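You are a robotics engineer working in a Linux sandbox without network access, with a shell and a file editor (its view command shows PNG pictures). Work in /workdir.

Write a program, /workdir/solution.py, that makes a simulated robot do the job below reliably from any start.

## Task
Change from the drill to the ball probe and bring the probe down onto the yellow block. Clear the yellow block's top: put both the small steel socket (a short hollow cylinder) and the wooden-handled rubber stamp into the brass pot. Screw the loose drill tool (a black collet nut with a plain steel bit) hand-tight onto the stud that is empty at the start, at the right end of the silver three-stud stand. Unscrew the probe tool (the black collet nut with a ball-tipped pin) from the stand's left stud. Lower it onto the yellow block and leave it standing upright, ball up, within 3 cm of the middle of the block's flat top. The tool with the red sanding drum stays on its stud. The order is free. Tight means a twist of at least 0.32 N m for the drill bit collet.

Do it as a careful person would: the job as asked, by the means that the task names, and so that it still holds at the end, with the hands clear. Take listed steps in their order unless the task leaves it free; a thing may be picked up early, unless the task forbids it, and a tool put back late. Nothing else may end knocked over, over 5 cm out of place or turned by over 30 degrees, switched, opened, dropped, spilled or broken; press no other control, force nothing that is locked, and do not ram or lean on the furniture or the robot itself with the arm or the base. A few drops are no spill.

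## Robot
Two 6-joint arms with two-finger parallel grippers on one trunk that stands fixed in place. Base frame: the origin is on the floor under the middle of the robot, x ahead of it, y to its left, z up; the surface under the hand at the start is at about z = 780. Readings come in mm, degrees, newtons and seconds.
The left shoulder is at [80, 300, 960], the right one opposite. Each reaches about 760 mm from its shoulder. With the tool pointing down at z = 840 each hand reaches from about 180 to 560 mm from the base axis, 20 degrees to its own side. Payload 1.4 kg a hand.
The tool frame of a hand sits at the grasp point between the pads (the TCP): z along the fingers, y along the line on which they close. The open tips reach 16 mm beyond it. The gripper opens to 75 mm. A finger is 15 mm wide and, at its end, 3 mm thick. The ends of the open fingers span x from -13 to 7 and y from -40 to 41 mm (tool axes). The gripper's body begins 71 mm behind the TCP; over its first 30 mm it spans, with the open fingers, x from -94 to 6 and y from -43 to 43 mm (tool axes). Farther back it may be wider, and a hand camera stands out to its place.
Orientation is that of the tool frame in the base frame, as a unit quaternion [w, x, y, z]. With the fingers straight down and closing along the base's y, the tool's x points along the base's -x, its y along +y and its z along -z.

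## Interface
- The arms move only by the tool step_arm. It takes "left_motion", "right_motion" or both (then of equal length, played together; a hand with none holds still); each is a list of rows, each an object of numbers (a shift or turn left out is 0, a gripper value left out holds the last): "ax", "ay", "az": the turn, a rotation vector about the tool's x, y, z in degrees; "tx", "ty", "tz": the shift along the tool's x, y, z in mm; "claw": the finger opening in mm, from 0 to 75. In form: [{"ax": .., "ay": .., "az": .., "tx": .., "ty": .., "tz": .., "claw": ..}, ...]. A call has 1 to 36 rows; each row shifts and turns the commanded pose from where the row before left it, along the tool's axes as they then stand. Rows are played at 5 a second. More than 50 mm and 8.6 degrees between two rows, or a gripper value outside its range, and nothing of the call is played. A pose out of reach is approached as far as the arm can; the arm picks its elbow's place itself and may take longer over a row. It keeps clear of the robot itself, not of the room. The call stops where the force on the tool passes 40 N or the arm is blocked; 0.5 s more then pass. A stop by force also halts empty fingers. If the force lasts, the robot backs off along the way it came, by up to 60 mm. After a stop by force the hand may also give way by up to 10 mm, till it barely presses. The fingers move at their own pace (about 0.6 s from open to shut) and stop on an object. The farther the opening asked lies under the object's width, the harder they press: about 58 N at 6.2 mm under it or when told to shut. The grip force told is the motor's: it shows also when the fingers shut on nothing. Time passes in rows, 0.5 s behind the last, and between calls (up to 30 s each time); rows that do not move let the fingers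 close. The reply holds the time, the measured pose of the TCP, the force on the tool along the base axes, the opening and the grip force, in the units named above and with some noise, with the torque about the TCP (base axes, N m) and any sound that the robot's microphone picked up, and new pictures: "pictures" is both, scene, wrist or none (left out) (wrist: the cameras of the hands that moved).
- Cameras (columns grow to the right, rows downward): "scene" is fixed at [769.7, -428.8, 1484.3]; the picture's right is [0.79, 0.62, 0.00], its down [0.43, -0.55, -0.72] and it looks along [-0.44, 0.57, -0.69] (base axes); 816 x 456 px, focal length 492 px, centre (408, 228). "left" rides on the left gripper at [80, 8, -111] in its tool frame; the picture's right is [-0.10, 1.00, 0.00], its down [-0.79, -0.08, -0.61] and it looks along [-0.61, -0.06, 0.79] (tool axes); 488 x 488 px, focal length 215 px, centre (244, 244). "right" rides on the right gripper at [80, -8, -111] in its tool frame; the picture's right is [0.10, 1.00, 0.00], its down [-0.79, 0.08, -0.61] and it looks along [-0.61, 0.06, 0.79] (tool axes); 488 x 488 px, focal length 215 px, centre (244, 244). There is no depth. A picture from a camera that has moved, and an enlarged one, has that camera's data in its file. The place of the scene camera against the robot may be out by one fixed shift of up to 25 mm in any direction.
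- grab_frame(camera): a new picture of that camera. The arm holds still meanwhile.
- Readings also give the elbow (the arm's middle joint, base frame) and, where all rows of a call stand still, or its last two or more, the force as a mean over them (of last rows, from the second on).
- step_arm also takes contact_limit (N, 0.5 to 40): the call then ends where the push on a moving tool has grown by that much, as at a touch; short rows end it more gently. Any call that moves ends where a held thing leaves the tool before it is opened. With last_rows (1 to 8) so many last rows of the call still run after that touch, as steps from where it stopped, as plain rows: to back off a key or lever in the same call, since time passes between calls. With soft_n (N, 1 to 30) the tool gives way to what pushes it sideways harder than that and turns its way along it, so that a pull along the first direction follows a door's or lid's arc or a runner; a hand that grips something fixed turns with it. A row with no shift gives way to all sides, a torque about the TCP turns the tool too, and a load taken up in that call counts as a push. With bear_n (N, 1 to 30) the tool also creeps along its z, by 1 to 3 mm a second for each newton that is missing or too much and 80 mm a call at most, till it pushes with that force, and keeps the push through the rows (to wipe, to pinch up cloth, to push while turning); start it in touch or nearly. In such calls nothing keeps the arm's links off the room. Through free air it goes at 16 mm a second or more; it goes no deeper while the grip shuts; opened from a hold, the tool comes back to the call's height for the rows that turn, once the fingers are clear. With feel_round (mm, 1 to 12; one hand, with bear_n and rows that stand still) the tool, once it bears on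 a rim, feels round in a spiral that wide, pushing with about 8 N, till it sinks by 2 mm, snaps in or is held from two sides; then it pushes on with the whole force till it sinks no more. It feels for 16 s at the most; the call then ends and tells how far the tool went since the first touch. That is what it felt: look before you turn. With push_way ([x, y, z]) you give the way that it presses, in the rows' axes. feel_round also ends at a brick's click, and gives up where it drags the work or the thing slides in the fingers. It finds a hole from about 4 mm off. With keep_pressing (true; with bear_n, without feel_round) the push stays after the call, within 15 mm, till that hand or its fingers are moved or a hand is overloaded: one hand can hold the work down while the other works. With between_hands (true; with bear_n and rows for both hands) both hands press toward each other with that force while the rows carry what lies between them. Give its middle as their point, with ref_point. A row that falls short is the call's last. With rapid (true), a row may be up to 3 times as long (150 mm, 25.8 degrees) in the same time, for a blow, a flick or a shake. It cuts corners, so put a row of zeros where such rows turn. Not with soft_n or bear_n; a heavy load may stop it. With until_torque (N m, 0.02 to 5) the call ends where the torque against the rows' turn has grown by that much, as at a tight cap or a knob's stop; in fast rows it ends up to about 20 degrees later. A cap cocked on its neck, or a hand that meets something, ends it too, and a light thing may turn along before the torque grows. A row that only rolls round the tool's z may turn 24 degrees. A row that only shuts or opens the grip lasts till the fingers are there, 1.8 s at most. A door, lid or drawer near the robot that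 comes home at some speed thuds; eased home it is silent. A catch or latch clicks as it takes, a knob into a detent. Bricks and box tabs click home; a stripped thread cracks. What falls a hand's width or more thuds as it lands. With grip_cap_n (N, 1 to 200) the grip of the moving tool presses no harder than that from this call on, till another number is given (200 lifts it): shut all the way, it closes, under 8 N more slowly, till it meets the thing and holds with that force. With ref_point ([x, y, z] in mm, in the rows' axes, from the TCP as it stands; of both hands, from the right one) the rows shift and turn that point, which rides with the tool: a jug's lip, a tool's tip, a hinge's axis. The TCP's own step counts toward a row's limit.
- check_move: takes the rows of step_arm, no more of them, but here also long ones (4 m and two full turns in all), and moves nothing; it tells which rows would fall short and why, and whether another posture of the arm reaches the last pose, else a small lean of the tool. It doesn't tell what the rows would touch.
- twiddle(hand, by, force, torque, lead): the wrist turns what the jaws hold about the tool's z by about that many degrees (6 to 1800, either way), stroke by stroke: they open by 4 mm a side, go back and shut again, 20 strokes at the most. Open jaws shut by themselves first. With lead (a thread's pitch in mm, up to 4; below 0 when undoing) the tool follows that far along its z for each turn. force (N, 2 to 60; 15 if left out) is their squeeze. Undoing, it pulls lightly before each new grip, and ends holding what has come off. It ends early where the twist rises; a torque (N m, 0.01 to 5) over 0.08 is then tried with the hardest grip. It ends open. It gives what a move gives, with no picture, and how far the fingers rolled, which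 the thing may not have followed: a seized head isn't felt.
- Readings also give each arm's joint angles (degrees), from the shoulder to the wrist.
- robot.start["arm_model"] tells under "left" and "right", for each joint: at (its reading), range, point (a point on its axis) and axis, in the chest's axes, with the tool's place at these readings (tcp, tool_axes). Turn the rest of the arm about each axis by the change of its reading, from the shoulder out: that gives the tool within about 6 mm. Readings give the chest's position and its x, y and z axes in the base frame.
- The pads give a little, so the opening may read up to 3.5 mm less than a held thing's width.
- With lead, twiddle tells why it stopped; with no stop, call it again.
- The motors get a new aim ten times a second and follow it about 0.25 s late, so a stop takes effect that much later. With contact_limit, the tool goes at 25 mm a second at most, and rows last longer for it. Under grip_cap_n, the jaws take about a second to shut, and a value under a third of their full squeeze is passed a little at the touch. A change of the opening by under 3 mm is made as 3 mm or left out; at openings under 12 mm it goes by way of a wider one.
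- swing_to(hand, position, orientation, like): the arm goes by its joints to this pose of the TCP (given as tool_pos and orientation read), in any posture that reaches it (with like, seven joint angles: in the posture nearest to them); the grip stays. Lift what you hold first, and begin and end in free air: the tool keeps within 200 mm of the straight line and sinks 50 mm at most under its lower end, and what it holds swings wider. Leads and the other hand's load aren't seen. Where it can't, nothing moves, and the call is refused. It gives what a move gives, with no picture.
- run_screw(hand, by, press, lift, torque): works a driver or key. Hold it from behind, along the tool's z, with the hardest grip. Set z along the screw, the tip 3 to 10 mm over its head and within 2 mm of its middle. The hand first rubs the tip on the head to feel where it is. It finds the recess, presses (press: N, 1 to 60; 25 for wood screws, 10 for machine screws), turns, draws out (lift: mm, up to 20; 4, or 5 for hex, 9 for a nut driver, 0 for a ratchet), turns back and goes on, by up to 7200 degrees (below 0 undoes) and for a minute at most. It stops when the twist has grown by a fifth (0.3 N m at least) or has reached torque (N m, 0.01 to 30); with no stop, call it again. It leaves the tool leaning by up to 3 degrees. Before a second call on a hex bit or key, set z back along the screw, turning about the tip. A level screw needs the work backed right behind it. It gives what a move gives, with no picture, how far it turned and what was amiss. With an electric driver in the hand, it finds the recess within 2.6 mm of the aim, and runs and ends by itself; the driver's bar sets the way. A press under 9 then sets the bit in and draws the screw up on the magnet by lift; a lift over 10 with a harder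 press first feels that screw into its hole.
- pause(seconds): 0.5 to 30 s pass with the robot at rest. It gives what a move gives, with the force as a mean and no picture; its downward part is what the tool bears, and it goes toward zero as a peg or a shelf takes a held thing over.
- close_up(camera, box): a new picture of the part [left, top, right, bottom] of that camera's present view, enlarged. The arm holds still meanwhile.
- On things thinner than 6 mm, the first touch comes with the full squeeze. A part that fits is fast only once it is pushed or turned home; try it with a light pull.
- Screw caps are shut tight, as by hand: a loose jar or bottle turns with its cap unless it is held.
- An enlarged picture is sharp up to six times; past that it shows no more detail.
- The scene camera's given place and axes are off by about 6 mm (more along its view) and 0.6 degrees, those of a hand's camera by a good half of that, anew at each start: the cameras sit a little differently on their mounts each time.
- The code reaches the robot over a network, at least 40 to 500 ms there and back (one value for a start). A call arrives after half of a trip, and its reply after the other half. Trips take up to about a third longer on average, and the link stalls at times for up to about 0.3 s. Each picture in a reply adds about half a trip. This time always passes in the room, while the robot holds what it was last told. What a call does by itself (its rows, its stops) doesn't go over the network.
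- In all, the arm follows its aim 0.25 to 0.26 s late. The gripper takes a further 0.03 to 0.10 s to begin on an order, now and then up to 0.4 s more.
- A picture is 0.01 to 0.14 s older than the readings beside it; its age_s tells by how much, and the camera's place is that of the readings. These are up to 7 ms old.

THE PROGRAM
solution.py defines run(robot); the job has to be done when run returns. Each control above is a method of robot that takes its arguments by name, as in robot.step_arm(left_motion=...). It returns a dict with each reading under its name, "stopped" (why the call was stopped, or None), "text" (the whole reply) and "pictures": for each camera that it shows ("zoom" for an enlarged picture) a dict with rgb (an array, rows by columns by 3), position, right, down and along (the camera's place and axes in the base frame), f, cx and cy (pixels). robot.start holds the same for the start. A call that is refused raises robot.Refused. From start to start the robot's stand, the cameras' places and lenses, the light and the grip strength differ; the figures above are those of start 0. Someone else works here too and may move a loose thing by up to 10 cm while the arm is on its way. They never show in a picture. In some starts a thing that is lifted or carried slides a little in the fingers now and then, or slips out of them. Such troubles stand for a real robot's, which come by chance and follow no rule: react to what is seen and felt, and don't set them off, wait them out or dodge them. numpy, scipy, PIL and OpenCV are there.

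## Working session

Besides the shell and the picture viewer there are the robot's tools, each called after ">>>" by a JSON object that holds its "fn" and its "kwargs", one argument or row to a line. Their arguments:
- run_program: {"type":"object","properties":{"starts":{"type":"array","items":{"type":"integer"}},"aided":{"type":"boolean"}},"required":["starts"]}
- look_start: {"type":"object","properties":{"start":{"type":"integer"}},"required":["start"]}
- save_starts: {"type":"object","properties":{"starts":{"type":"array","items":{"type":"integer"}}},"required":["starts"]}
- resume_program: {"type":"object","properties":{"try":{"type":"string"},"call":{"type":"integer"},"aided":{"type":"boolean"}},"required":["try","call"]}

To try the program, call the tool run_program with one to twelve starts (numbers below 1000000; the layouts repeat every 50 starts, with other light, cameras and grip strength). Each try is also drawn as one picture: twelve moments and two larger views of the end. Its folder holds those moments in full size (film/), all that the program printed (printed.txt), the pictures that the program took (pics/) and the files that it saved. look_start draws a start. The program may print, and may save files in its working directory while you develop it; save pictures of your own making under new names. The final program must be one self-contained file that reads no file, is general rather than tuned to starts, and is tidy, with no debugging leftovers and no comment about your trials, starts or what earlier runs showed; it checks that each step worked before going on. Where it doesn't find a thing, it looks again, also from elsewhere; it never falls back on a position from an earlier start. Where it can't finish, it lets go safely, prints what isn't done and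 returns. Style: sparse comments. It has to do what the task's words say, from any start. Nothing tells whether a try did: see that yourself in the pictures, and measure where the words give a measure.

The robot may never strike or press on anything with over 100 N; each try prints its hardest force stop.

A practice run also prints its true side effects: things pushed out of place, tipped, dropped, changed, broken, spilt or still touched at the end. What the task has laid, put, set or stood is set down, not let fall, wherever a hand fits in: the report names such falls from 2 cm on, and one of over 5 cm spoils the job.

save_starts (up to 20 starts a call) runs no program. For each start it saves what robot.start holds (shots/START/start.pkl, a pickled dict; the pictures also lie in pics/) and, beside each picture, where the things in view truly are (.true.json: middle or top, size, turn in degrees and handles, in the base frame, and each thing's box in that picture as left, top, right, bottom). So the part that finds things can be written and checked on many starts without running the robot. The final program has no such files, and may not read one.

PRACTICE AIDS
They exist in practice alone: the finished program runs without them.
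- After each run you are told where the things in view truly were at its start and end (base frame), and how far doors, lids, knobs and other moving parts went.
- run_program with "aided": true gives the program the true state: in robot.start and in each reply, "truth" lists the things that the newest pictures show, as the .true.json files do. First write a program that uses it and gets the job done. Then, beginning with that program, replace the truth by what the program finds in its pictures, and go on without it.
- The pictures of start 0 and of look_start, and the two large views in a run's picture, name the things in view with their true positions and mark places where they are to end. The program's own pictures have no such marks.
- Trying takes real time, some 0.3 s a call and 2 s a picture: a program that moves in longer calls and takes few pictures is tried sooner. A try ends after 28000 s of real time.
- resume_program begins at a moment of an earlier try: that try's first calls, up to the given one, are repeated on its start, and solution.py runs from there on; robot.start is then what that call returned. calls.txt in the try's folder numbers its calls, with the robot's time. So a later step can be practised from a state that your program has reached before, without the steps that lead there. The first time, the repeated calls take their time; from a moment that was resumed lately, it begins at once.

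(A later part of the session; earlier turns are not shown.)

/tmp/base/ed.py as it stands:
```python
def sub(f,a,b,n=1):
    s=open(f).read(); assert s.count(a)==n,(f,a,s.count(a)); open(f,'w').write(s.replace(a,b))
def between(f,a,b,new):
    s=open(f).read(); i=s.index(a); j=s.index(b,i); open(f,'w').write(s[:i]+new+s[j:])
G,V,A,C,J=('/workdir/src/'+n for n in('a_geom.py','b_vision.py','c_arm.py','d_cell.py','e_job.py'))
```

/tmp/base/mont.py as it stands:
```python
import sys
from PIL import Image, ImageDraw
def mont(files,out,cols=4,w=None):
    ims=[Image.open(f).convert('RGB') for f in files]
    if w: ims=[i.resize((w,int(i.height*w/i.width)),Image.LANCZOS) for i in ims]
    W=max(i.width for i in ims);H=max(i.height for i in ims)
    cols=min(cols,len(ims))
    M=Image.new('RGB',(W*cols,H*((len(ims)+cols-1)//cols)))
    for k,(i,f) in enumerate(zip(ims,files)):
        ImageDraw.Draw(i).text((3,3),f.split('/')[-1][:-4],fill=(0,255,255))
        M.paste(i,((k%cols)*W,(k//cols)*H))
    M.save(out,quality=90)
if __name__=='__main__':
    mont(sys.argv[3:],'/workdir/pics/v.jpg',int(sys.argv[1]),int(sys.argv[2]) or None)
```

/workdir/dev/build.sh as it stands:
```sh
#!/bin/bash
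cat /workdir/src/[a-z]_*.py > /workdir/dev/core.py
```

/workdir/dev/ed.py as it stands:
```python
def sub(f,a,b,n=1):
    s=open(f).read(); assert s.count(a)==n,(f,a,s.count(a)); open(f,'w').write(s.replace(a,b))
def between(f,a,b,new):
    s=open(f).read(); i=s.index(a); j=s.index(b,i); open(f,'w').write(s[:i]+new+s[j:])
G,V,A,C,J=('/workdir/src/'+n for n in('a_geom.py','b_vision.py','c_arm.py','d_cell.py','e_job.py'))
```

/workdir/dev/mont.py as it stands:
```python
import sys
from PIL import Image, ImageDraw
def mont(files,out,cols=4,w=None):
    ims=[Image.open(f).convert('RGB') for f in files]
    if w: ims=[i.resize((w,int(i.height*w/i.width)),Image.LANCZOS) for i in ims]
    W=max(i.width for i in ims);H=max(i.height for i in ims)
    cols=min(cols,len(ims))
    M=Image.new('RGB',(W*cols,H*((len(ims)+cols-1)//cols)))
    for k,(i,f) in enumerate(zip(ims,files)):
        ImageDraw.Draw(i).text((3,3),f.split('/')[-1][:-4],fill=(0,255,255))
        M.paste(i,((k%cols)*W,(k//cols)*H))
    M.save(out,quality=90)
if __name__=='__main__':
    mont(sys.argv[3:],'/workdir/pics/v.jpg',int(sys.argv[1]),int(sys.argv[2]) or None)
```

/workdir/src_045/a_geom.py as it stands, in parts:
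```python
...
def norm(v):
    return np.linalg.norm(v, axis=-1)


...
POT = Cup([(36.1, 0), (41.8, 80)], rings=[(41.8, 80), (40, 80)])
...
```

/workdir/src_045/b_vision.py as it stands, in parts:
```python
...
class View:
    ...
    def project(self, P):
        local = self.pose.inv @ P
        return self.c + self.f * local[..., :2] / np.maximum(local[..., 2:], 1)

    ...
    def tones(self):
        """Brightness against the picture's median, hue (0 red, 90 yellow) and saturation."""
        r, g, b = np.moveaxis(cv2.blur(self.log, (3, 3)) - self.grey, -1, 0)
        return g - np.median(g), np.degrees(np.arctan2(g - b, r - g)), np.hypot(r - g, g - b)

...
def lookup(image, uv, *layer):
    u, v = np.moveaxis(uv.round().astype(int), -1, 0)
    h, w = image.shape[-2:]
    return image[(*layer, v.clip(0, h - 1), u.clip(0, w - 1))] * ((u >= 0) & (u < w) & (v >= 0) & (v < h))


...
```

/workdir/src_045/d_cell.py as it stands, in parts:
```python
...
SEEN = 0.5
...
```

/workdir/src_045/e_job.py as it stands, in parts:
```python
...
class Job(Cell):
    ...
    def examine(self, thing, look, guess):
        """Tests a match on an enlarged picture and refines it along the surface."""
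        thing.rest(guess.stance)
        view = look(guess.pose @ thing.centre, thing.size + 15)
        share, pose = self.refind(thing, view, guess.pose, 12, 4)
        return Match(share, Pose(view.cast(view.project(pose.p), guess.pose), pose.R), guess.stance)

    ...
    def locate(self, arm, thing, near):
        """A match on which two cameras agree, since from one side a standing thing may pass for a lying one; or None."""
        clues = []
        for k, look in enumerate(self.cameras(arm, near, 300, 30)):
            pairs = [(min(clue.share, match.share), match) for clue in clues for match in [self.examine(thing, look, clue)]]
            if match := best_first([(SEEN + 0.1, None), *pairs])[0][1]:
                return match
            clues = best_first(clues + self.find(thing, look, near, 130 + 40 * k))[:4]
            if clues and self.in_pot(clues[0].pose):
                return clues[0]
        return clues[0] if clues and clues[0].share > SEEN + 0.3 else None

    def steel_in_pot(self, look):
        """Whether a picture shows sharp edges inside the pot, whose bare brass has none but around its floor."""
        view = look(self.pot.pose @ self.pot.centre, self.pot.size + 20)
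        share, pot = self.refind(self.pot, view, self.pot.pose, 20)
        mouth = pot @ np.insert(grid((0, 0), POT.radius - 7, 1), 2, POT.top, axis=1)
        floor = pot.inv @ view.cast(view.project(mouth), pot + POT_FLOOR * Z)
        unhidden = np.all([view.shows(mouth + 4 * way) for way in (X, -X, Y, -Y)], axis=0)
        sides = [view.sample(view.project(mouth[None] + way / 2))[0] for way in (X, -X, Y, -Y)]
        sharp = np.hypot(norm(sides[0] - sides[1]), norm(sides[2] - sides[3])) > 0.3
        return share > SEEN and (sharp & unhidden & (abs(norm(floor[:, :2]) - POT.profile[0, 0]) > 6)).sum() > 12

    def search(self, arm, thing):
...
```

```bash
cd /workdir/dev; python - <<'E'
from ed import *
sub(J,'''"""Whether a picture shows sharp edges inside the pot, whose bare brass has none but around its floor."""''',
'''"""Whether a picture shows grey or sharp edges inside the pot, whose bare brass has no edge but around its floor."""''')
sub(J,'''        return share > SEEN and (sharp & unhidden & (abs(norm(floor[:, :2]) - POT.profile[0, 0]) > 6)).sum() > 12
''','''        sharp &= abs(norm(floor[:, :2]) - POT.profile[0, 0]) > 6
        grey = lookup(view.tones()[2], view.project(mouth)) < 0.16
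        return share > SEEN and ((sharp | grey) & unhidden).sum() > 12
''')
sub(J,'''            pairs = [(min(clue.share, match.share), match) for clue in clues for match in [self.examine(thing, look, clue)]]
''','''            pairs = [(min(clue.share, match.share, max(clue.share, match.share) - 0.1), match)
                     for clue in clues for match in [self.examine(thing, look, clue)]]
''')
E
./build.sh; cd ..; grep -B12 -A30 -m1 "^X! pick" runs/045_start258/log.txt | cut -c1-150;  grep -E "^X>|t=" runs/045_start253/log.txt | awk '/t=/{split($2,a,"="); t=a[2]} /^X>/{print t,$0}' | grep -vE "search|let_go|release|offset" | head -40
```

```text
X> pass_over stamp
X> carry stamp
X> pick stamp
#192 t=326.1 step_arm r n=19   p=[284.1, -358.7, 977.6] F=[4.2, -0.8, 1.5] M=[-0.03, -0.02, -0.07] w=22.8 g=0.1
#193 t=330.4 step_arm l n=18 [53.5]  p=[641.7, 132.1, 925.5] F=[6.0, -0.8, 2.4] M=[-0.01, 0.08, 0.01] w=53.9 g=0.0
#194 close_up {'camera': 'left', 'box': [110, 15, 346, 252]}
   detect[49] stamp [640.  125.3 816.3] [  2.7  -7.9 179.1] share 0.88 0.5s
#195 t=331.9 step_arm l n=1   p=[636.6, 125.0, 917.6] F=[1.7, 0.2, 1.0] M=[0.02, -0.01, -0.04] w=53.9 g=0.1
#196 t=335.5 step_arm l n=15   p=[622.0, 134.0, 875.8] F=[7.8, -2.8, -0.2] M=[0.06, 0.08, -0.01] w=53.9 g=0.0
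#197 t=336.3 step_arm l n=1   p=[623.0, 134.8, 878.9] F=[-3.7, 1.8, -0.1] M=[-0.05, -0.06, 0.01] w=53.9 g=0.0
#198 close_up {'camera': 'left', 'box': [144, 92, 326, 274]}
   detect[50] stamp [650.5 124.4 819.1] [  2.3  -7.6 174.3] share 0.31 0.4s
X! pick: the stamp was not where it had been
X! carry: the stamp was not where it had been
X! pass_over: the stamp was not where it had been
X! put_in_pot: the stamp was not where it had been
X> back_off
#199 t=338.4 step_arm l n=5   p=[624.4, 136.2, 920.1] F=[-10.5, 1.7, -3.0] M=[-0.04, -0.1, 0.04] w=53.9 g=0.0
X> put_in_pot stamp
X> search brass pot
X> search stamp
#200 grab_frame {'camera': 'left'}
#201 t=339.9 pause r n=0  {'seconds': 0.7} p=[283.4, -358.7, 977.4] F=[3.4, -0.5, 0.8] M=[-0.03, -0.06, -0.05] w=22.8 g=0.0
#202 grab_frame {'camera': 'left'}
   detect[51] stamp [761.3  67.5 780.2] [-0.   0.1 86.8] share 0.35 0.4s
   detect[52] stamp [657.8 122.  830.5] [  -1.9    7.9 -179.7] share 0.79 0.6s
   detect[53] stamp lying share 0.00 0.4s
   detect[54] stamp lying [645.4 141.1 829.8] [  -7.8   11.8 -170.1] share 0.35 0.8s
   detect[55] stamp lying [755.   72.6 780. ] [  0.9   0.6 -30.4] share 0.14 0.4s
   detect[56] stamp lying [650.2 106.1 827.2] [  -2.4   -1.2 -179.8] share 0.30 0.8s
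#203 close_up {'camera': 'left', 'box': [148, 76, 318, 246]}
   detect[57] stamp [653.9 123.1 834.3] [  0.1  -7.  179.4] share 0.91 0.4s
#204 close_up {'camera': 'left', 'box': [155, 87, 314, 247]}
   detect[58] stamp [654.  122.9 834. ] [ 4.5  0.7 -0.5] share 0.96 0.4s
#205 close_up {'camera': 'left', 'box': [180, 46, 343, 210]}
   detect[59] stamp lying [656.  140.2 822. ] [  -5.5   11.4 -171.7] share 0.36 0.4s
#206 close_up {'camera': 'left', 'box': [175, 127, 273, 225]}
   detect[60] stamp [751.6  65.2 773.8] [-0.1  0.4 82.6] share 0.26 0.4s
#207 close_up {'camera': 'left', 'box': [194, 124, 292, 222]}
   detect[61] stamp [757.3  84.6 774.7] [ 0.2 -0.3 68.3] share 0.31 0.4s
#208 t=350.3 step_arm l n=17   p=[274.3, 363.5, 983.6] F=[2.8, -0.7, 1.9] M=[0.05, -0.04, 0.05] w=53.9 g=0.0
#209 close_up {'camera': 'scene', 'box': [394, 283, 538, 363]}
   detect[62] stamp [647.6 126.2 831.7] [5.2 0.8 2. ] share 0.94 0.4s
 X> take_stock
46.7 X> mount_drill
46.7 X> pick drill tool
76.0 X> start_thread
282.8 X> tighten
295.1 X> put_in_pot socket
295.1 X> pass_over socket
295.1 X> carry socket
295.1 X> pick socket
319.6 X> set_down
341.6 X> pick socket
394.2 X> put_in_pot stamp
394.2 X> pass_over stamp
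394.2 X> carry stamp
394.2 X> pick stamp
423.1 X> set_down
441.8 X> pick stamp
495.7 X> move_probe
495.7 X> grip_on_stud probe tool 1 -91.96798217908022
520.9 X> unscrew probe tool 1
767.7 X> carry probe tool
767.7 X> set_down
793.9 X> mount_drill
793.9 X> put_in_pot socket
793.9 X> put_in_pot stamp
793.9 X> move_probe
```

```bash
cd /workdir; grep -E "detect.*(stamp|socket|stand)" runs/045_start258/log.txt | head -24 | cut -c1-120; cd dev; R=../runs/045_start258; python mont.py 4 400 $R/fit049* $R/fit050* $R/fit058* $R/fit062*
```

```text
   detect[1] stand [450.8 156.2 781. ] [ 4.6  3.3 -2.6] share 0.86 1.9s
   detect[2] stand [470.8 124.1 778.6] [-0.   0.1 -1.7] share 0.93 0.7s
   detect[3] stand [472.3 127.1 779. ] [ 0.1  0.1 -0.7] share 0.91 0.7s
   detect[4] stand [445.3 123.7 771.5] [-1.1  0.7  5.4] share 0.67 0.5s
   detect[5] stand [469.6 125.3 782.2] [ 0.  -0.3 -0.1] share 0.90 0.7s
   detect[6] stand [473.4 126.7 774.8] [ 1.5 -1.7 -0.5] share 0.67 0.6s
   detect[7] stand [449.5 135.  786.9] [ 0.6 -0.   0. ] share 0.93 0.6s
   detect[8] stamp [737.3  97.  779.8] [-0.  -0.1 60. ] share 0.23 0.5s
   detect[9] stamp [654.2 123.3 827.9] [  2.9  -7.6 179.7] share 0.93 0.9s
   detect[10] stamp [762.2 173.6 779.9] [ 0. -0. 24.] share 0.13 0.5s
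   detect[11] stamp [653.1 124.5 829.6] [ 4.1 -0.2  0.3] share 0.82 0.8s
   detect[12] socket share 0.00 0.2s
   detect[13] socket [652.8 189.3 833.6] [ 4.7  0.6 -0. ] share 0.69 0.4s
   detect[14] socket [779.8 125.6 780. ] [ 0.  0. -0.] share 0.38 0.4s
   detect[15] socket [652.2 189.  833.7] [4.5 0.2 0. ] share 0.77 0.4s
   detect[36] socket [653.8 186.  837.4] [ 4.8  0.6 -0. ] share 0.90 0.3s
   detect[37] socket [656.9 186.4 843.6] [ 4.7 -0.2  0. ] share 0.91 0.2s
   detect[40] socket [594.9  68.5 832.1] [  4.1   1.3 -36.8] share 0.91 0.2s
   detect[41] socket [591.7  76.4 832.4] [  4.1   1.5 -36.8] share 0.84 0.3s
   detect[42] socket [593.3  77.2 831. ] [  3.9   1.5 -36.8] share 0.76 0.2s
   detect[49] stamp [640.  125.3 816.3] [  2.7  -7.9 179.1] share 0.88 0.5s
   detect[50] stamp [650.5 124.4 819.1] [  2.3  -7.6 174.3] share 0.31 0.4s
   detect[51] stamp [761.3  67.5 780.2] [-0.   0.1 86.8] share 0.35 0.4s
   detect[52] stamp [657.8 122.  830.5] [  -1.9    7.9 -179.7] share 0.79 0.6s
```

View /workdir/pics/v.jpg

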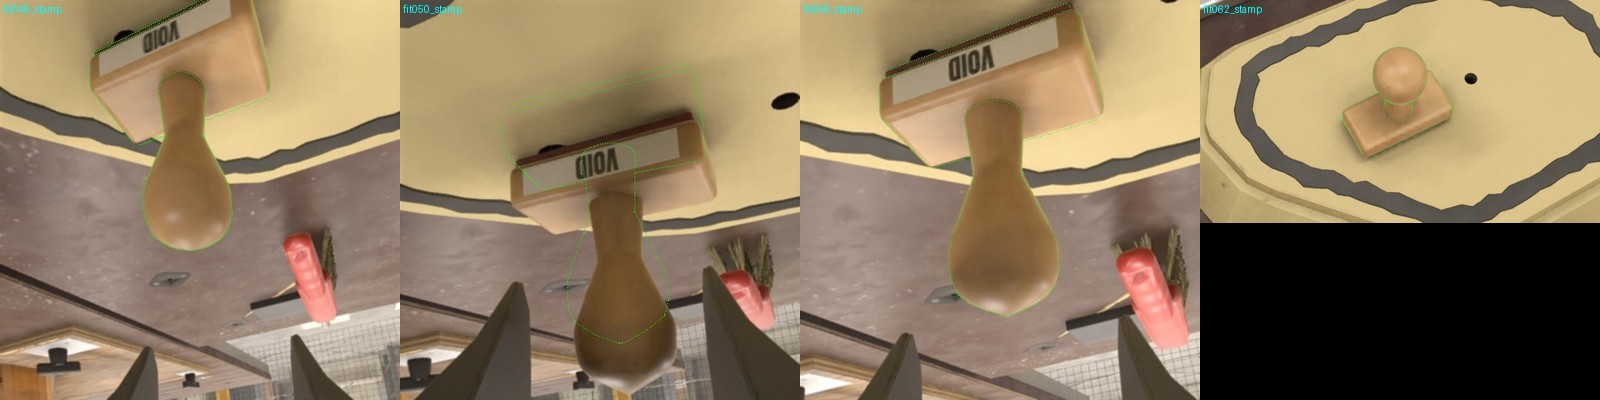

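>>> {"fn": "run_program", "kwargs": {
  "starts": [262,263,264,266,267,268,270,271,272,276,281,285]
}}

```text
start 262: the program ran to its end; ended at 637 s after 352 calls; force stops 0; side effects: none; picture: runs/046_start262/film.png
truly, at the start (base frame, mm): socket middle [630.0, 94.0, 852.0], turned -90.0 degrees; brass oil pot middle [650.0, -170.0, 820.0], turned -90.0 degrees; rubber stamp middle [630.0, 28.0, 872.0], turned -90.0 degrees; right collet stud middle [450.0, -55.0, 809.0], turned -90.0 degrees; left collet stud middle [450.0, 115.0, 809.0], turned -90.0 degrees; ball probe collet middle [450.0, 115.0, 853.0], turned -90.0 degrees; yellow block top top [630.0, 60.0, 835.0], turned 0.0 degrees; sanding block middle [430.0, 430.0, 795.0], turned -80.0 degrees; drill bit collet middle [540.0, -160.0, 817.0], turned -90.0 degrees; sanding drum collet middle [450.0, 30.0, 853.0], turned -90.0 degrees; sponge middle [430.0, 580.0, 796.0]; small yellow block middle [628.0, 60.0, 813.0], turned 0.0 degrees; index card middle [560.0, 590.0, 781.0], turned -95.0 degrees; molded cover middle [730.0, 520.0, 797.0], turned -86.0 degrees; plastic offcut middle [825.0, 300.0, 786.0], turned -90.0 degrees; marker pen middle [400.0, 730.0, 789.0], turned -85.0 degrees
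truly, at the end (base frame, mm): socket middle [673.0, -166.0, 798.0], turned -122.0 degrees; brass oil pot middle [659.0, -171.0, 820.0], turned -89.0 degrees; rubber stamp middle [646.0, -175.0, 846.0], turned -106.0 degrees; right collet stud middle [450.0, -55.0, 809.0], turned -90.0 degrees; left collet stud middle [450.0, 115.0, 809.0], turned -90.0 degrees; ball probe collet middle [637.0, 58.0, 873.0], turned -98.0 degrees; yellow block top top [630.0, 60.0, 835.0], turned 0.0 degrees; sanding block middle [430.0, 430.0, 795.0], turned -80.0 degrees; sponge middle [430.0, 580.0, 796.0]; drill bit collet middle [450.0, -55.0, 853.0], turned -11.0 degrees; sanding drum collet middle [450.0, 30.0, 853.0], turned -90.0 degrees; index card middle [560.0, 590.0, 781.0], turned -95.0 degrees; marker pen middle [400.0, 730.0, 789.0], turned -85.0 degrees

start 263: the program ran to its end; ended at 601 s after 384 calls; force stops 0; side effects: none; picture: runs/046_start263/film.png
truly, at the start (base frame, mm): socket middle [630.0, 194.0, 852.0], turned -90.0 degrees; brass oil pot middle [650.0, -70.0, 820.0], turned -90.0 degrees; rubber stamp middle [630.0, 128.0, 872.0], turned -90.0 degrees; right collet stud middle [450.0, 45.0, 809.0], turned -90.0 degrees; left collet stud middle [450.0, 215.0, 809.0], turned -90.0 degrees; ball probe collet middle [450.0, 215.0, 853.0], turned -90.0 degrees; yellow block top top [630.0, 160.0, 835.0], turned 0.0 degrees; sanding drum collet middle [450.0, 130.0, 853.0], turned -90.0 degrees; sanding block middle [430.0, 530.0, 795.0], turned -80.0 degrees; small yellow block middle [628.0, 160.0, 813.0], turned 0.0 degrees; drill bit collet middle [540.0, -60.0, 817.0], turned -90.0 degrees; sponge middle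 [430.0, 680.0, 796.0]; index card middle [560.0, 690.0, 781.0], turned -95.0 degrees
truly, at the end (base frame, mm): socket middle [681.0, -64.0, 798.0], turned -128.0 degrees; brass oil pot middle [657.0, -70.0, 820.0], turned -89.0 degrees; rubber stamp middle [645.0, -73.0, 841.0], turned -105.0 degrees; right collet stud middle [450.0, 45.0, 809.0], turned -90.0 degrees; left collet stud middle [450.0, 215.0, 809.0], turned -90.0 degrees; ball probe collet middle [633.0, 157.0, 873.0], turned -108.0 degrees; yellow block top top [630.0, 160.0, 835.0], turned 0.0 degrees; sanding block middle [430.0, 530.0, 795.0], turned -80.0 degrees; sanding drum collet middle [450.0, 130.0, 853.0], turned -90.0 degrees; drill bit collet middle [450.0, 45.0, 853.0], turned -17.0 degrees; sponge middle [430.0, 680.0, 796.0]; small yellow block middle [628.0, 160.0, 813.0], turned 0.0 degrees

start 264: the program ran to its end; ended at 590 s after 370 calls; force stops 0; side effects: none; picture: runs/046_start264/film.png
truly, at the start (base frame, mm): socket middle [630.0, 144.0, 852.0], turned -90.0 degrees; brass oil pot middle [650.0, -120.0, 820.0], turned -90.0 degrees; rubber stamp middle [630.0, 78.0, 872.0], turned -90.0 degrees; right collet stud middle [450.0, -5.0, 809.0], turned -90.0 degrees; left collet stud middle [450.0, 165.0, 809.0], turned -90.0 degrees; ball probe collet middle [450.0, 165.0, 853.0], turned -90.0 degrees; yellow block top top [630.0, 110.0, 835.0], turned 0.0 degrees; sanding block middle [430.0, 480.0, 795.0], turned -80.0 degrees; sanding drum collet middle [450.0, 80.0, 853.0], turned -90.0 degrees; drill bit collet middle [540.0, -110.0, 817.0], turned -90.0 degrees; small yellow block middle [628.0, 110.0, 813.0], turned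 0.0 degrees; sponge middle [430.0, 630.0, 796.0]; index card middle [560.0, 640.0, 781.0], turned -95.0 degrees; molded cover middle [730.0, 570.0, 797.0], turned -86.0 degrees
truly, at the end (base frame, mm): socket middle [668.0, -113.0, 798.0], turned -124.0 degrees; brass oil pot middle [653.0, -119.0, 820.0], turned -89.0 degrees; rubber stamp middle [641.0, -125.0, 845.0], turned -103.0 degrees; right collet stud middle [450.0, -5.0, 809.0], turned -90.0 degrees; left collet stud middle [450.0, 165.0, 809.0], turned -90.0 degrees; ball probe collet middle [638.0, 108.0, 873.0], turned -92.0 degrees; yellow block top top [630.0, 110.0, 835.0], turned 0.0 degrees; sanding block middle [430.0, 480.0, 795.0], turned -80.0 degrees; sanding drum collet middle [450.0, 80.0, 853.0], turned -90.0 degrees; sponge middle [430.0, 630.0, 796.0]; drill bit collet middle [450.0, -5.0, 853.0], turned -14.0 degrees; index card middle [560.0, 640.0, 781.0], turned -95.0 degrees

start 266: the program ran to its end; ended at 754 s after 414 calls; force stops 0; side effects: none; picture: runs/046_start266/film.png
truly, at the start (base frame, mm): socket middle [680.0, 144.0, 852.0], turned -90.0 degrees; brass oil pot middle [700.0, -120.0, 820.0], turned -90.0 degrees; rubber stamp middle [680.0, 78.0, 872.0], turned -90.0 degrees; right collet stud middle [500.0, -5.0, 809.0], turned -90.0 degrees; left collet stud middle [500.0, 165.0, 809.0], turned -90.0 degrees; ball probe collet middle [500.0, 165.0, 853.0], turned -90.0 degrees; yellow block top top [680.0, 110.0, 835.0], turned 0.0 degrees; sanding block middle [480.0, 480.0, 795.0], turned -80.0 degrees; sanding drum collet middle [500.0, 80.0, 853.0], turned -90.0 degrees; drill bit collet middle [590.0, -110.0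, 817.0], turned -90.0 degrees; small yellow block middle [678.0, 110.0, 813.0], turned 0.0 degrees; sponge middle [480.0, 630.0, 796.0]; index card middle [610.0, 640.0, 781.0], turned -95.0 degrees
truly, at the end (base frame, mm): socket middle [734.0, -112.0, 798.0], turned -128.0 degrees; brass oil pot middle [711.0, -120.0, 820.0], turned -91.0 degrees; rubber stamp middle [699.0, -124.0, 841.0], turned -135.0 degrees; right collet stud middle [500.0, -5.0, 809.0], turned -90.0 degrees; left collet stud middle [500.0, 165.0, 809.0], turned -90.0 degrees; ball probe collet middle [686.0, 112.0, 873.0], turned -94.0 degrees; yellow block top top [680.0, 110.0, 835.0], turned 0.0 degrees; sanding block middle [480.0, 480.0, 795.0], turned -80.0 degrees; sanding drum collet middle [500.0, 80.0, 853.0], turned -90.0 degrees; sponge middle [480.0, 630.0, 796.0]; drill bit collet middle [500.0, -5.0, 853.0], turned -17.0 degrees

start 267: the program ran to its end; ended at 679 s after 383 calls; force stops 0; side effects: none; picture: runs/046_start267/film.png
truly, at the start (base frame, mm): socket middle [630.0, 94.0, 852.0], turned -90.0 degrees; brass oil pot middle [650.0, -170.0, 820.0], turned -90.0 degrees; rubber stamp middle [630.0, 28.0, 872.0], turned -90.0 degrees; right collet stud middle [450.0, -55.0, 809.0], turned -90.0 degrees; left collet stud middle [450.0, 115.0, 809.0], turned -90.0 degrees; ball probe collet middle [450.0, 115.0, 853.0], turned -90.0 degrees; yellow block top top [630.0, 60.0, 835.0], turned 0.0 degrees; sanding block middle [430.0, 430.0, 795.0], turned -80.0 degrees; drill bit collet middle [540.0, -160.0, 817.0], turned -90.0 degrees; sanding drum collet middle [450.0, 30.0, 853.0], turned -90.0 degrees; sponge middle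 [430.0, 580.0, 796.0]; small yellow block middle [628.0, 60.0, 813.0], turned 0.0 degrees; index card middle [560.0, 590.0, 781.0], turned -95.0 degrees; molded cover middle [730.0, 520.0, 797.0], turned -86.0 degrees; marker pen middle [400.0, 730.0, 789.0], turned -85.0 degrees
truly, at the end (base frame, mm): socket middle [643.0, -159.0, 793.0], turned -133.0 degrees; brass oil pot middle [648.0, -174.0, 820.0], turned -85.0 degrees; rubber stamp middle [642.0, -185.0, 835.0], turned -112.0 degrees; right collet stud middle [450.0, -55.0, 809.0], turned -90.0 degrees; left collet stud middle [450.0, 115.0, 809.0], turned -90.0 degrees; ball probe collet middle [639.0, 59.0, 873.0], turned -99.0 degrees; yellow block top top [630.0, 60.0, 835.0], turned 0.0 degrees; sanding block middle [430.0, 430.0, 795.0], turned -80.0 degrees; sponge middle [430.0, 580.0, 796.0]; drill bit collet middle [450.0, -55.0, 853.0], turned -14.0 degrees; sanding drum collet middle [450.0, 30.0, 853.0], turned -90.0 degrees; index card middle [560.0, 590.0, 781.0], turned -95.0 degrees; marker pen middle [400.0, 730.0, 789.0], turned -85.0 degrees

start 268: the program ran to its end; ended at 662 s after 402 calls; force stops 0; side effects: none; picture: runs/046_start268/film.png
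truly, at the start (base frame, mm): socket middle [630.0, 194.0, 852.0], turned -90.0 degrees; brass oil pot middle [650.0, -70.0, 820.0], turned -90.0 degrees; rubber stamp middle [630.0, 128.0, 872.0], turned -90.0 degrees; right collet stud middle [450.0, 45.0, 809.0], turned -90.0 degrees; left collet stud middle [450.0, 215.0, 809.0], turned -90.0 degrees; ball probe collet middle [450.0, 215.0, 853.0], turned -90.0 degrees; yellow block top top [630.0, 160.0, 835.0], turned 0.0 degrees; sanding drum collet middle [450.0, 130.0, 853.0], turned -90.0 degrees; sanding block middle [430.0, 530.0, 795.0], turned -80.0 degrees; small yellow block middle [628.0, 160.0, 813.0], turned 0.0 degrees; drill bit collet middle [540.0, -60.0, 817.0], turned -90.0 degrees; sponge middle [430.0, 680.0, 796.0]; index card middle [560.0, 690.0, 781.0], turned -95.0 degrees
truly, at the end (base frame, mm): socket middle [678.0, -61.0, 798.0], turned -125.0 degrees; brass oil pot middle [655.0, -70.0, 820.0], turned -87.0 degrees; rubber stamp middle [644.0, -74.0, 841.0], turned -133.0 degrees; right collet stud middle [450.0, 45.0, 809.0], turned -90.0 degrees; left collet stud middle [450.0, 215.0, 809.0], turned -90.0 degrees; ball probe collet middle [636.0, 160.0, 873.0], turned -98.0 degrees; yellow block top top [630.0, 160.0, 835.0], turned 0.0 degrees; sanding block middle [430.0, 530.0, 795.0], turned -80.0 degrees; sanding drum collet middle [450.0, 130.0, 853.0], turned -90.0 degrees; drill bit collet middle [450.0, 45.0, 853.0], turned -15.0 degrees; sponge middle [430.0, 680.0, 796.0]; small yellow block middle [628.0, 160.0, 813.0], turned 0.0 degrees

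start 270: the program ran to its end; ended at 556 s after 345 calls; force stops 0; side effects: none; picture: runs/046_start270/film.png
truly, at the start (base frame, mm): socket middle [580.0, 144.0, 852.0], turned -90.0 degrees; brass oil pot middle [600.0, -120.0, 820.0], turned -90.0 degrees; rubber stamp middle [580.0, 78.0, 872.0], turned -90.0 degrees; right collet stud middle [400.0, -5.0, 809.0], turned -90.0 degrees; left collet stud middle [400.0, 165.0, 809.0], turned -90.0 degrees; ball probe collet middle [400.0, 165.0, 853.0], turned -90.0 degrees; yellow block top top [580.0, 110.0, 835.0], turned 0.0 degrees; sanding block middle [380.0, 480.0, 795.0], turned -80.0 degrees; sanding drum collet middle [400.0, 80.0, 853.0], turned -90.0 degrees; drill bit collet middle [490.0, -110.0, 817.0], turned -90.0 degrees; small yellow block middle [578.0, 110.0, 813.0], turned 0.0 degrees; sponge middle [380.0, 630.0, 796.0]; index card middle [510.0, 640.0, 781.0], turned -95.0 degrees; molded cover middle [680.0, 570.0, 797.0], turned -86.0 degrees; scrap tin middle [800.0, 350.0, 818.0], turned -90.0 degrees
truly, at the end (base frame, mm): socket middle [626.0, -118.0, 799.0], turned -111.0 degrees; brass oil pot middle [608.0, -120.0, 820.0], turned -91.0 degrees; rubber stamp middle [606.0, -120.0, 849.0], turned -107.0 degrees; right collet stud middle [400.0, -5.0, 809.0], turned -90.0 degrees; left collet stud middle [400.0, 165.0, 809.0], turned -90.0 degrees; ball probe collet middle [582.0, 112.0, 873.0], turned -92.0 degrees; yellow block top top [580.0, 110.0, 835.0], turned 0.0 degrees; sanding block middle [380.0, 480.0, 795.0], turned -80.0 degrees; sanding drum collet middle [400.0, 80.0, 853.0], turned -90.0 degrees; sponge middle [380.0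, 630.0, 796.0]; drill bit collet middle [400.0, -5.0, 853.0], turned -1.0 degrees; index card middle [510.0, 640.0, 781.0], turned -95.0 degrees; small yellow block middle [578.0, 110.0, 813.0], turned 0.0 degrees

start 271: the program ran to its end; ended at 804 s after 449 calls; force stops 0; side effects: none; picture: runs/046_start271/film.png
truly, at the start (base frame, mm): socket middle [680.0, 144.0, 852.0], turned -90.0 degrees; brass oil pot middle [700.0, -120.0, 820.0], turned -90.0 degrees; rubber stamp middle [680.0, 78.0, 872.0], turned -90.0 degrees; right collet stud middle [500.0, -5.0, 809.0], turned -90.0 degrees; left collet stud middle [500.0, 165.0, 809.0], turned -90.0 degrees; ball probe collet middle [500.0, 165.0, 853.0], turned -90.0 degrees; yellow block top top [680.0, 110.0, 835.0], turned 0.0 degrees; sanding block middle [480.0, 480.0, 795.0], turned -80.0 degrees; sanding drum collet middle [500.0, 80.0, 853.0], turned -90.0 degrees; drill bit collet middle [590.0, -110.0, 817.0], turned -90.0 degrees; small yellow block middle [678.0, 110.0, 813.0], turned 0.0 degrees; index card middle [610.0, 640.0, 781.0], turned -95.0 degrees
truly, at the end (base frame, mm): socket middle [731.0, -112.0, 798.0], turned -124.0 degrees; brass oil pot middle [707.0, -119.0, 820.0], turned -89.0 degrees; rubber stamp middle [695.0, -124.0, 841.0], turned -133.0 degrees; right collet stud middle [500.0, -5.0, 809.0], turned -90.0 degrees; left collet stud middle [500.0, 165.0, 809.0], turned -90.0 degrees; ball probe collet middle [692.0, 109.0, 873.0], turned -93.0 degrees; yellow block top top [680.0, 110.0, 835.0], turned 0.0 degrees; sanding drum collet middle [500.0, 80.0, 853.0], turned -90.0 degrees; drill bit collet middle [500.0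, -5.0, 853.0], turned -17.0 degrees

start 272: the program ran to its end; ended at 661 s after 369 calls; force stops 0; side effects: none; picture: runs/046_start272/film.png
truly, at the start (base frame, mm): socket middle [630.0, 94.0, 852.0], turned -90.0 degrees; brass oil pot middle [650.0, -170.0, 820.0], turned -90.0 degrees; rubber stamp middle [630.0, 28.0, 872.0], turned -90.0 degrees; right collet stud middle [450.0, -55.0, 809.0], turned -90.0 degrees; left collet stud middle [450.0, 115.0, 809.0], turned -90.0 degrees; ball probe collet middle [450.0, 115.0, 853.0], turned -90.0 degrees; yellow block top top [630.0, 60.0, 835.0], turned 0.0 degrees; sanding block middle [430.0, 430.0, 795.0], turned -80.0 degrees; drill bit collet middle [540.0, -160.0, 817.0], turned -90.0 degrees; sanding drum collet middle [450.0, 30.0, 853.0], turned -90.0 degrees; sponge middle [430.0, 580.0, 796.0]; small yellow block middle [628.0, 60.0, 813.0], turned 0.0 degrees; index card middle [560.0, 590.0, 781.0], turned -95.0 degrees; molded cover middle [730.0, 520.0, 797.0], turned -86.0 degrees; marker pen middle [400.0, 730.0, 789.0], turned -85.0 degrees
truly, at the end (base frame, mm): socket middle [671.0, -158.0, 792.0], turned 169.0 degrees; brass oil pot middle [660.0, -171.0, 820.0], turned -86.0 degrees; rubber stamp middle [659.0, -171.0, 841.0], turned -107.0 degrees; right collet stud middle [450.0, -55.0, 809.0], turned -90.0 degrees; left collet stud middle [450.0, 115.0, 809.0], turned -90.0 degrees; ball probe collet middle [632.0, 58.0, 873.0], turned -121.0 degrees; yellow block top top [630.0, 60.0, 835.0], turned 0.0 degrees; sanding block middle [430.0, 430.0, 795.0], turned -80.0 degrees; sponge middle [430.0, 580.0, 796.0]; drill bit collet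 middle [450.0, -55.0, 853.0], turned -15.0 degrees; sanding drum collet middle [450.0, 30.0, 853.0], turned -90.0 degrees; index card middle [560.0, 590.0, 781.0], turned -95.0 degrees; marker pen middle [400.0, 730.0, 789.0], turned -85.0 degrees

start 276: the program ran to its end; ended at 625 s after 403 calls; force stops 0; side effects: none; picture: runs/046_start276/film.png
truly, at the start (base frame, mm): socket middle [680.0, 144.0, 852.0], turned -90.0 degrees; brass oil pot middle [700.0, -120.0, 820.0], turned -90.0 degrees; rubber stamp middle [680.0, 78.0, 872.0], turned -90.0 degrees; right collet stud middle [500.0, -5.0, 809.0], turned -90.0 degrees; left collet stud middle [500.0, 165.0, 809.0], turned -90.0 degrees; ball probe collet middle [500.0, 165.0, 853.0], turned -90.0 degrees; yellow block top top [680.0, 110.0, 835.0], turned 0.0 degrees; sanding block middle [480.0, 480.0, 795.0], turned -80.0 degrees; sanding drum collet middle [500.0, 80.0, 853.0], turned -90.0 degrees; drill bit collet middle [590.0, -110.0, 817.0], turned -90.0 degrees; small yellow block middle [678.0, 110.0, 813.0], turned 0.0 degrees; sponge middle [480.0, 630.0, 796.0]; index card middle [610.0, 640.0, 781.0], turned -95.0 degrees
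truly, at the end (base frame, mm): socket middle [733.0, -112.0, 798.0], turned -126.0 degrees; brass oil pot middle [709.0, -119.0, 820.0], turned -89.0 degrees; rubber stamp middle [697.0, -123.0, 841.0], turned -134.0 degrees; right collet stud middle [500.0, -5.0, 809.0], turned -90.0 degrees; left collet stud middle [500.0, 165.0, 809.0], turned -90.0 degrees; ball probe collet middle [688.0, 107.0, 873.0], turned -133.0 degrees; yellow block top top [680.0, 110.0, 835.0], turned 0.0 degrees; sanding drum collet middle [500.0, 80.0, 853.0], turned -90.0 degrees; drill bit collet middle [500.0, -5.0, 853.0], turned -20.0 degrees

start 281: the program ran to its end; ended at 651 s after 414 calls; force stops 0; side effects: none; picture: runs/046_start281/film.png
truly, at the start (base frame, mm): socket middle [680.0, 144.0, 852.0], turned -90.0 degrees; brass oil pot middle [700.0, -120.0, 820.0], turned -90.0 degrees; rubber stamp middle [680.0, 78.0, 872.0], turned -90.0 degrees; right collet stud middle [500.0, -5.0, 809.0], turned -90.0 degrees; left collet stud middle [500.0, 165.0, 809.0], turned -90.0 degrees; ball probe collet middle [500.0, 165.0, 853.0], turned -90.0 degrees; yellow block top top [680.0, 110.0, 835.0], turned 0.0 degrees; sanding block middle [480.0, 480.0, 795.0], turned -80.0 degrees; sanding drum collet middle [500.0, 80.0, 853.0], turned -90.0 degrees; drill bit collet middle [590.0, -110.0, 817.0], turned -90.0 degrees; small yellow block middle [678.0, 110.0, 813.0], turned 0.0 degrees; sponge middle [480.0, 630.0, 796.0]; index card middle [610.0, 640.0, 781.0], turned -95.0 degrees
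truly, at the end (base frame, mm): socket middle [727.0, -113.0, 798.0], turned -127.0 degrees; brass oil pot middle [705.0, -120.0, 820.0], turned -89.0 degrees; rubber stamp middle [692.0, -125.0, 841.0], turned -133.0 degrees; right collet stud middle [500.0, -5.0, 809.0], turned -90.0 degrees; left collet stud middle [500.0, 165.0, 809.0], turned -90.0 degrees; ball probe collet middle [687.0, 108.0, 873.0], turned -97.0 degrees; yellow block top top [680.0, 110.0, 835.0], turned 0.0 degrees; sanding block middle [480.0, 480.0, 795.0], turned -80.0 degrees; sanding drum collet middle [500.0, 80.0, 853.0], turned -90.0 degrees; sponge middle [480.0, 630.0, 796.0]; drill bit collet middle [500.0, -5.0, 853.0], turned -10.0 degrees

start 285: the program ran to its end; ended at 626 s after 398 calls; force stops 0; side effects: none; picture: runs/046_start285/film.png
truly, at the start (base frame, mm): socket middle [680.0, 144.0, 852.0], turned -90.0 degrees; brass oil pot middle [700.0, -120.0, 820.0], turned -90.0 degrees; rubber stamp middle [680.0, 78.0, 872.0], turned -90.0 degrees; right collet stud middle [500.0, -5.0, 809.0], turned -90.0 degrees; left collet stud middle [500.0, 165.0, 809.0], turned -90.0 degrees; ball probe collet middle [500.0, 165.0, 853.0], turned -90.0 degrees; yellow block top top [680.0, 110.0, 835.0], turned 0.0 degrees; sanding block middle [480.0, 480.0, 795.0], turned -80.0 degrees; sanding drum collet middle [500.0, 80.0, 853.0], turned -90.0 degrees; drill bit collet middle [590.0, -110.0, 817.0], turned -90.0 degrees; small yellow block middle [678.0, 110.0, 813.0], turned 0.0 degrees; sponge middle [480.0, 630.0, 796.0]; index card middle [610.0, 640.0, 781.0], turned -95.0 degrees
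truly, at the end (base frame, mm): socket middle [726.0, -113.0, 798.0], turned -131.0 degrees; brass oil pot middle [704.0, -122.0, 820.0], turned -87.0 degrees; rubber stamp middle [691.0, -126.0, 841.0], turned -133.0 degrees; right collet stud middle [500.0, -5.0, 809.0], turned -90.0 degrees; left collet stud middle [500.0, 165.0, 809.0], turned -90.0 degrees; ball probe collet middle [694.0, 108.0, 873.0], turned -96.0 degrees; yellow block top top [680.0, 110.0, 835.0], turned 0.0 degrees; sanding block middle [480.0, 480.0, 795.0], turned -80.0 degrees; sanding drum collet middle [500.0, 80.0, 853.0], turned -90.0 degrees; sponge middle [480.0, 630.0, 796.0]; drill bit collet middle [500.0, -5.0, 853.0], turned -7.0 degrees
```

```bash
cd /workdir; grep -E "^X!|^X~|BUG" runs/046_start*/log.txt | grep -vE "carry:|pass_over:" | cut -c1-160 | uniq -c; cd dev; python twist.py 046; python twist.py 045; cat twist.py
```

```text
      1 runs/046_start266/log.txt:X~ expect 14.3 of 22.0 settle put_in_pot
      1 runs/046_start267/log.txt:X~ expect 13.7 of 22.0 settle pick
046_start262 free strokes 11 median 0.11 max 0.14 tighten [0.32, 0.4, 0.52, 0.56, 0.58, 0.62, 0.58, 0.62, 0.88] net >= 0.48
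046_start263 free strokes 12 median 0.10 max 0.27 tighten [0.39, 0.54, 0.59, 0.64, 0.58, 0.62, 0.67] net >= 0.35
046_start264 free strokes 11 median 0.11 max 0.13 tighten [0.47, 0.56, 0.59, 0.68, 0.68] net >= 0.55
046_start266 free strokes 11 median 0.11 max 0.12 tighten [0.29, 0.36, 0.39, 0.46, 0.57, 0.6, 0.65, 0.66] net >= 0.53
046_start267 free strokes 11 median 0.11 max 0.15 tighten [0.42, 0.4, 0.55, 0.51, 0.5, 0.61, 0.66, 0.64] net >= 0.49
046_start268 free strokes 12 median 0.10 max 0.13 tighten [0.39, 0.46, 0.44, 0.59, 0.66, 0.7] net >= 0.53
046_start270 free strokes 11 median 0.09 max 0.12 tighten [0.39, 0.45, 0.42, 0.53, 0.6, 0.65, 0.64] net >= 0.52
046_start271 free strokes 11 median 0.11 max 0.14 tighten [0.39, 0.46, 0.53, 0.61, 0.62, 0.63] net >= 0.48
046_start272 free strokes 11 median 0.09 max 0.13 tighten [0.36, 0.45, 0.49, 0.54, 0.58, 0.7, 0.71] net >= 0.57
046_start276 free strokes 11 median 0.10 max 0.12 tighten [0.37, 0.5, 0.58, 0.57, 0.64, 0.65] net >= 0.52
046_start281 free strokes 12 median 0.11 max 0.15 tighten [0.41, 0.5, 0.57, 0.6, 0.7, 0.66] net >= 0.51
046_start285 free strokes 11 median 0.12 max 0.17 tighten [0.4, 0.34, 0.45, 0.54, 0.63, 0.64] net >= 0.46
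045_start250 free strokes 11 median 0.11 max 0.16 tighten [0.38, 0.43, 0.56, 0.57, 0.65, 0.68] net >= 0.49
045_start251 free strokes 11 median 0.11 max 0.14 tighten [0.44, 0.52, 0.45, 0.52, 0.62, 0.68] net >= 0.48
045_start252 free strokes 11 median 0.12 max 0.19 tighten [0.32, 0.45, 0.52, 0.53, 0.6, 0.64, 0.62] net >= 0.43
045_start253 free strokes 11 median 0.10 max 0.13 tighten [0.43, 0.36, 0.55, 0.57, 0.59, 0.7, 0.63] net >= 0.50
045_start254 free strokes 11 median 0.11 max 0.14 tighten [0.39, 0.35, 0.51, 0.56, 0.63, 0.63] net >= 0.49
045_start255 free strokes 11 median 0.11 max 0.16 tighten [0.41, 0.4, 0.58, 0.52, 0.58, 0.6, 0.74, 1.07] net >= 0.58
045_start256 free strokes 11 median 0.10 max 0.13 tighten [0.32, 0.41, 0.49, 0.49, 0.63, 0.67] net >= 0.50
045_start257 free strokes 11 median 0.08 max 0.13 tighten [0.35, 0.38, 0.38, 0.37, 0.42, 0.37, 0.43, 0.55, 0.6, 0.59, 0.57, 0.61, 0.72, 0.73] net >= 0.59
045_start258 free strokes 12 median 0.12 max 0.17 tighten [0.41, 0.43, 0.51, 0.53, 0.65, 0.68] net >= 0.48
045_start260 free strokes 11 median 0.11 max 0.14 tighten [0.34, 0.42, 0.53, 0.5, 0.61, 0.67, 0.67] net >= 0.53
045_start261 free strokes 11 median 0.11 max 0.16 tighten [0.43, 0.47, 0.58, 0.56, 0.54, 0.67, 0.71] net >= 0.51
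045_start265 free strokes 11 median 0.12 max 0.13 tighten [0.35, 0.45, 0.44, 0.52, 0.64, 0.71] net >= 0.51
import sys,glob,re,numpy as np
for f in sorted(glob.glob(f'/workdir/runs/{sys.argv[1]}_start*/log.txt')):
    L=open(f).read().split('\n'); mz=lambda l: float(re.search(r'M=\[[^,]+, [^,]+, ([^\]]+)\]',l)[1])
    free=[mz(l) for l in L if 'until_torque' in l and 'STOP' not in l]
    end=max(i for i,l in enumerate(L) if l.startswith('X< tighten')); start=max(i for i,l in enumerate(L[:end]) if l.startswith('X> tighten'))
    t=[mz(l) for l in L[start+1:end] if l.startswith('#')]
    print(f.split('/')[-2],'free strokes',len(free),'median %.2f max %.2f'%(np.median(free),max(free)),'tighten',t,'net >= %.2f'%(min(t[-2:])-max(free)))
```

```bash
cd /workdir; for s in 270 276; do grep -B7 -A12 "^X> tighten" runs/046_start$s/log.txt | cut -c1-200; ls runs/046_start$s/state* | head -4; done
```

```text
#103 t=203.3 step_arm r n=15   p=[396.3, -2.7, 841.1] F=[-2.9, -1.0, 0.4] M=[-0.06, -0.04, -0.04] w=57.4 g=0.0
#104 t=204.5 step_arm r n=2 [0.0]  p=[397.6, -2.6, 841.1] F=[-3.6, -1.7, -0.3] M=[0.09, -0.3, -0.04] w=41.0 g=52.2
#105 t=210.3 step_arm r n=15  {'until_torque': 0.25} p=[394.0, 4.3, 840.4] F=[1.6, 0.6, 0.9] M=[0.17, -0.15, -0.1] w=41.0 g=52.7 STOP stopped in row 15 (right hand): the torque grew by the amount aske
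#106 t=211.5 step_arm r n=2 [57.5]  p=[393.9, 4.3, 840.4] F=[1.6, 1.5, -0.2] M=[-0.01, 0.0, -0.03] w=58.0 g=0.0
#107 t=214.9 step_arm r n=14   p=[396.3, -3.6, 841.7] F=[-7.5, -6.1, -0.3] M=[-0.03, -0.04, -0.06] w=58.0 g=0.1
#108 t=215.7 step_arm r n=1   p=[397.6, -2.9, 840.5] F=[-3.8, -2.4, 0.7] M=[-0.01, -0.01, -0.01] w=58.0 g=0.0
#109 t=216.9 step_arm r n=2 [0.0]  p=[397.2, -2.3, 840.4] F=[-1.9, -1.3, 1.2] M=[0.11, -0.23, 0.02] w=41.2 g=52.1
X> tighten
#110 t=217.7 step_arm r n=1   p=[397.2, -2.4, 841.1] F=[4.4, 3.1, 0.5] M=[-0.28, 0.66, 0.39] w=41.3 g=51.3
#111 t=218.5 step_arm r n=1   p=[396.6, -2.0, 841.2] F=[6.5, 3.9, 0.0] M=[-0.23, 0.63, 0.45] w=41.2 g=52.4
#112 t=219.3 step_arm r n=1   p=[396.7, -2.2, 841.1] F=[4.7, 2.3, -1.1] M=[0.05, 0.02, 0.42] w=41.2 g=51.4
#113 t=220.1 step_arm r n=1   p=[396.5, -2.2, 841.0] F=[4.5, 1.4, -0.5] M=[-0.02, 0.08, 0.53] w=41.3 g=52.1
#114 t=221.1 step_arm r n=1   p=[396.1, -2.0, 840.9] F=[0.6, -2.1, -1.1] M=[0.01, 0.42, 0.6] w=41.3 g=52.0
#115 t=221.8 step_arm r n=1   p=[396.1, -2.0, 841.3] F=[7.2, 3.5, -0.3] M=[-0.1, 0.59, 0.65] w=41.3 g=51.3
#116 t=222.6 step_arm r n=1   p=[395.7, -1.4, 841.6] F=[7.1, 3.5, 1.3] M=[-0.12, 0.41, 0.64] w=41.3 g=52.2
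X< tighten 1.0
#117 t=223.8 step_arm r n=2 [59.5]  p=[395.1, -2.5, 841.0] F=[0.5, 1.0, -1.3] M=[0.05, 0.02, 0.06] w=59.2 g=0.0
#118 t=225.7 step_arm r n=6   p=[394.4, -3.6, 926.9] F=[-0.4, -0.3, -2.2] M=[0.08, -0.05, 0.02] w=59.2 g=0.0
#119 close_up {'camera': 'right', 'box': [175, 96, 322, 243]}
   detect[31] drill tool [389.8  -5.2 817.7] [ 0.   0.  -0.3] share 0.96 0.2s
runs/046_start270/state_023.pkl
runs/046_start270/state_119.pkl
runs/046_start270/state_143.pkl
runs/046_start270/state_146.pkl
#113 t=210.3 step_arm r n=1   p=[500.9, 0.9, 843.7] F=[-6.4, -3.4, -0.3] M=[-0.02, -0.13, -0.07] w=57.9 g=0.0
#114 t=211.9 step_arm r n=2 [0.0]  p=[500.9, 1.3, 843.9] F=[1.3, 0.4, 1.6] M=[-0.16, -0.04, -0.08] w=41.1 g=51.1
#115 t=217.3 step_arm r n=16  {'until_torque': 0.25} p=[497.5, 6.9, 844.6] F=[5.3, 4.2, 1.4] M=[-0.14, 0.09, -0.26] w=41.1 g=50.9 STOP stopped in row 16 (right hand): the torque grew by the amount ask
#116 t=218.4 step_arm r n=2 [57.5]  p=[497.4, 6.5, 844.4] F=[3.0, 1.6, 0.7] M=[-0.1, 0.0, -0.06] w=57.1 g=0.0
#117 t=221.8 step_arm r n=14   p=[499.3, 3.2, 847.0] F=[-12.0, -6.8, -1.4] M=[0.04, -0.02, -0.04] w=57.1 g=0.1
#118 t=222.6 step_arm r n=1   p=[500.8, 2.5, 843.8] F=[-6.3, -2.9, -0.6] M=[0.05, -0.07, 0.07] w=57.1 g=0.1
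#119 t=224.2 step_arm r n=2 [0.0]  p=[500.9, 2.6, 844.3] F=[-1.2, -0.1, 0.6] M=[-0.1, 0.34, 0.2] w=40.8 g=49.8
X> tighten
#120 t=225.0 step_arm r n=1   p=[501.2, 2.5, 844.9] F=[4.6, 2.2, 0.6] M=[-0.11, 0.25, 0.37] w=40.8 g=50.9
#121 t=225.8 step_arm r n=1   p=[501.1, 2.7, 845.0] F=[7.1, 2.8, 1.7] M=[-0.02, 0.01, 0.5] w=40.8 g=51.0
#122 t=226.5 step_arm r n=1   p=[500.4, 3.4, 845.0] F=[7.3, 3.3, 1.6] M=[-0.08, 0.1, 0.58] w=40.8 g=51.0
#123 t=227.4 step_arm r n=1   p=[499.9, 3.3, 844.9] F=[-5.1, -3.8, -2.3] M=[0.06, 0.26, 0.57] w=40.8 g=50.3
#124 t=228.1 step_arm r n=1   p=[499.3, 4.5, 845.6] F=[6.6, 1.8, 0.8] M=[-0.07, 0.25, 0.64] w=40.8 g=50.8
#125 t=228.9 step_arm r n=1   p=[499.1, 4.6, 845.8] F=[7.5, 2.1, 1.5] M=[-0.06, 0.36, 0.65] w=40.8 g=51.2
X< tighten 1.0
#126 t=230.1 step_arm r n=2 [59.5]  p=[497.9, 3.3, 843.0] F=[4.8, 2.2, -0.7] M=[0.0, 0.06, 0.03] w=59.8 g=0.0
#127 t=231.8 step_arm r n=6   p=[499.4, 1.3, 930.8] F=[-3.3, -1.6, 0.5] M=[0.01, -0.01, -0.07] w=59.8 g=0.0
#128 close_up {'camera': 'right', 'box': [168, 77, 323, 232]}
   detect[31] drill tool [490.7  -3.6 816.6] [-0.  -0.  -0.9] share 0.95 0.2s
X> let_go
runs/046_start276/state_025.pkl
runs/046_start276/state_128.pkl
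runs/046_start276/state_142.pkl
runs/046_start276/state_153.pkl
```

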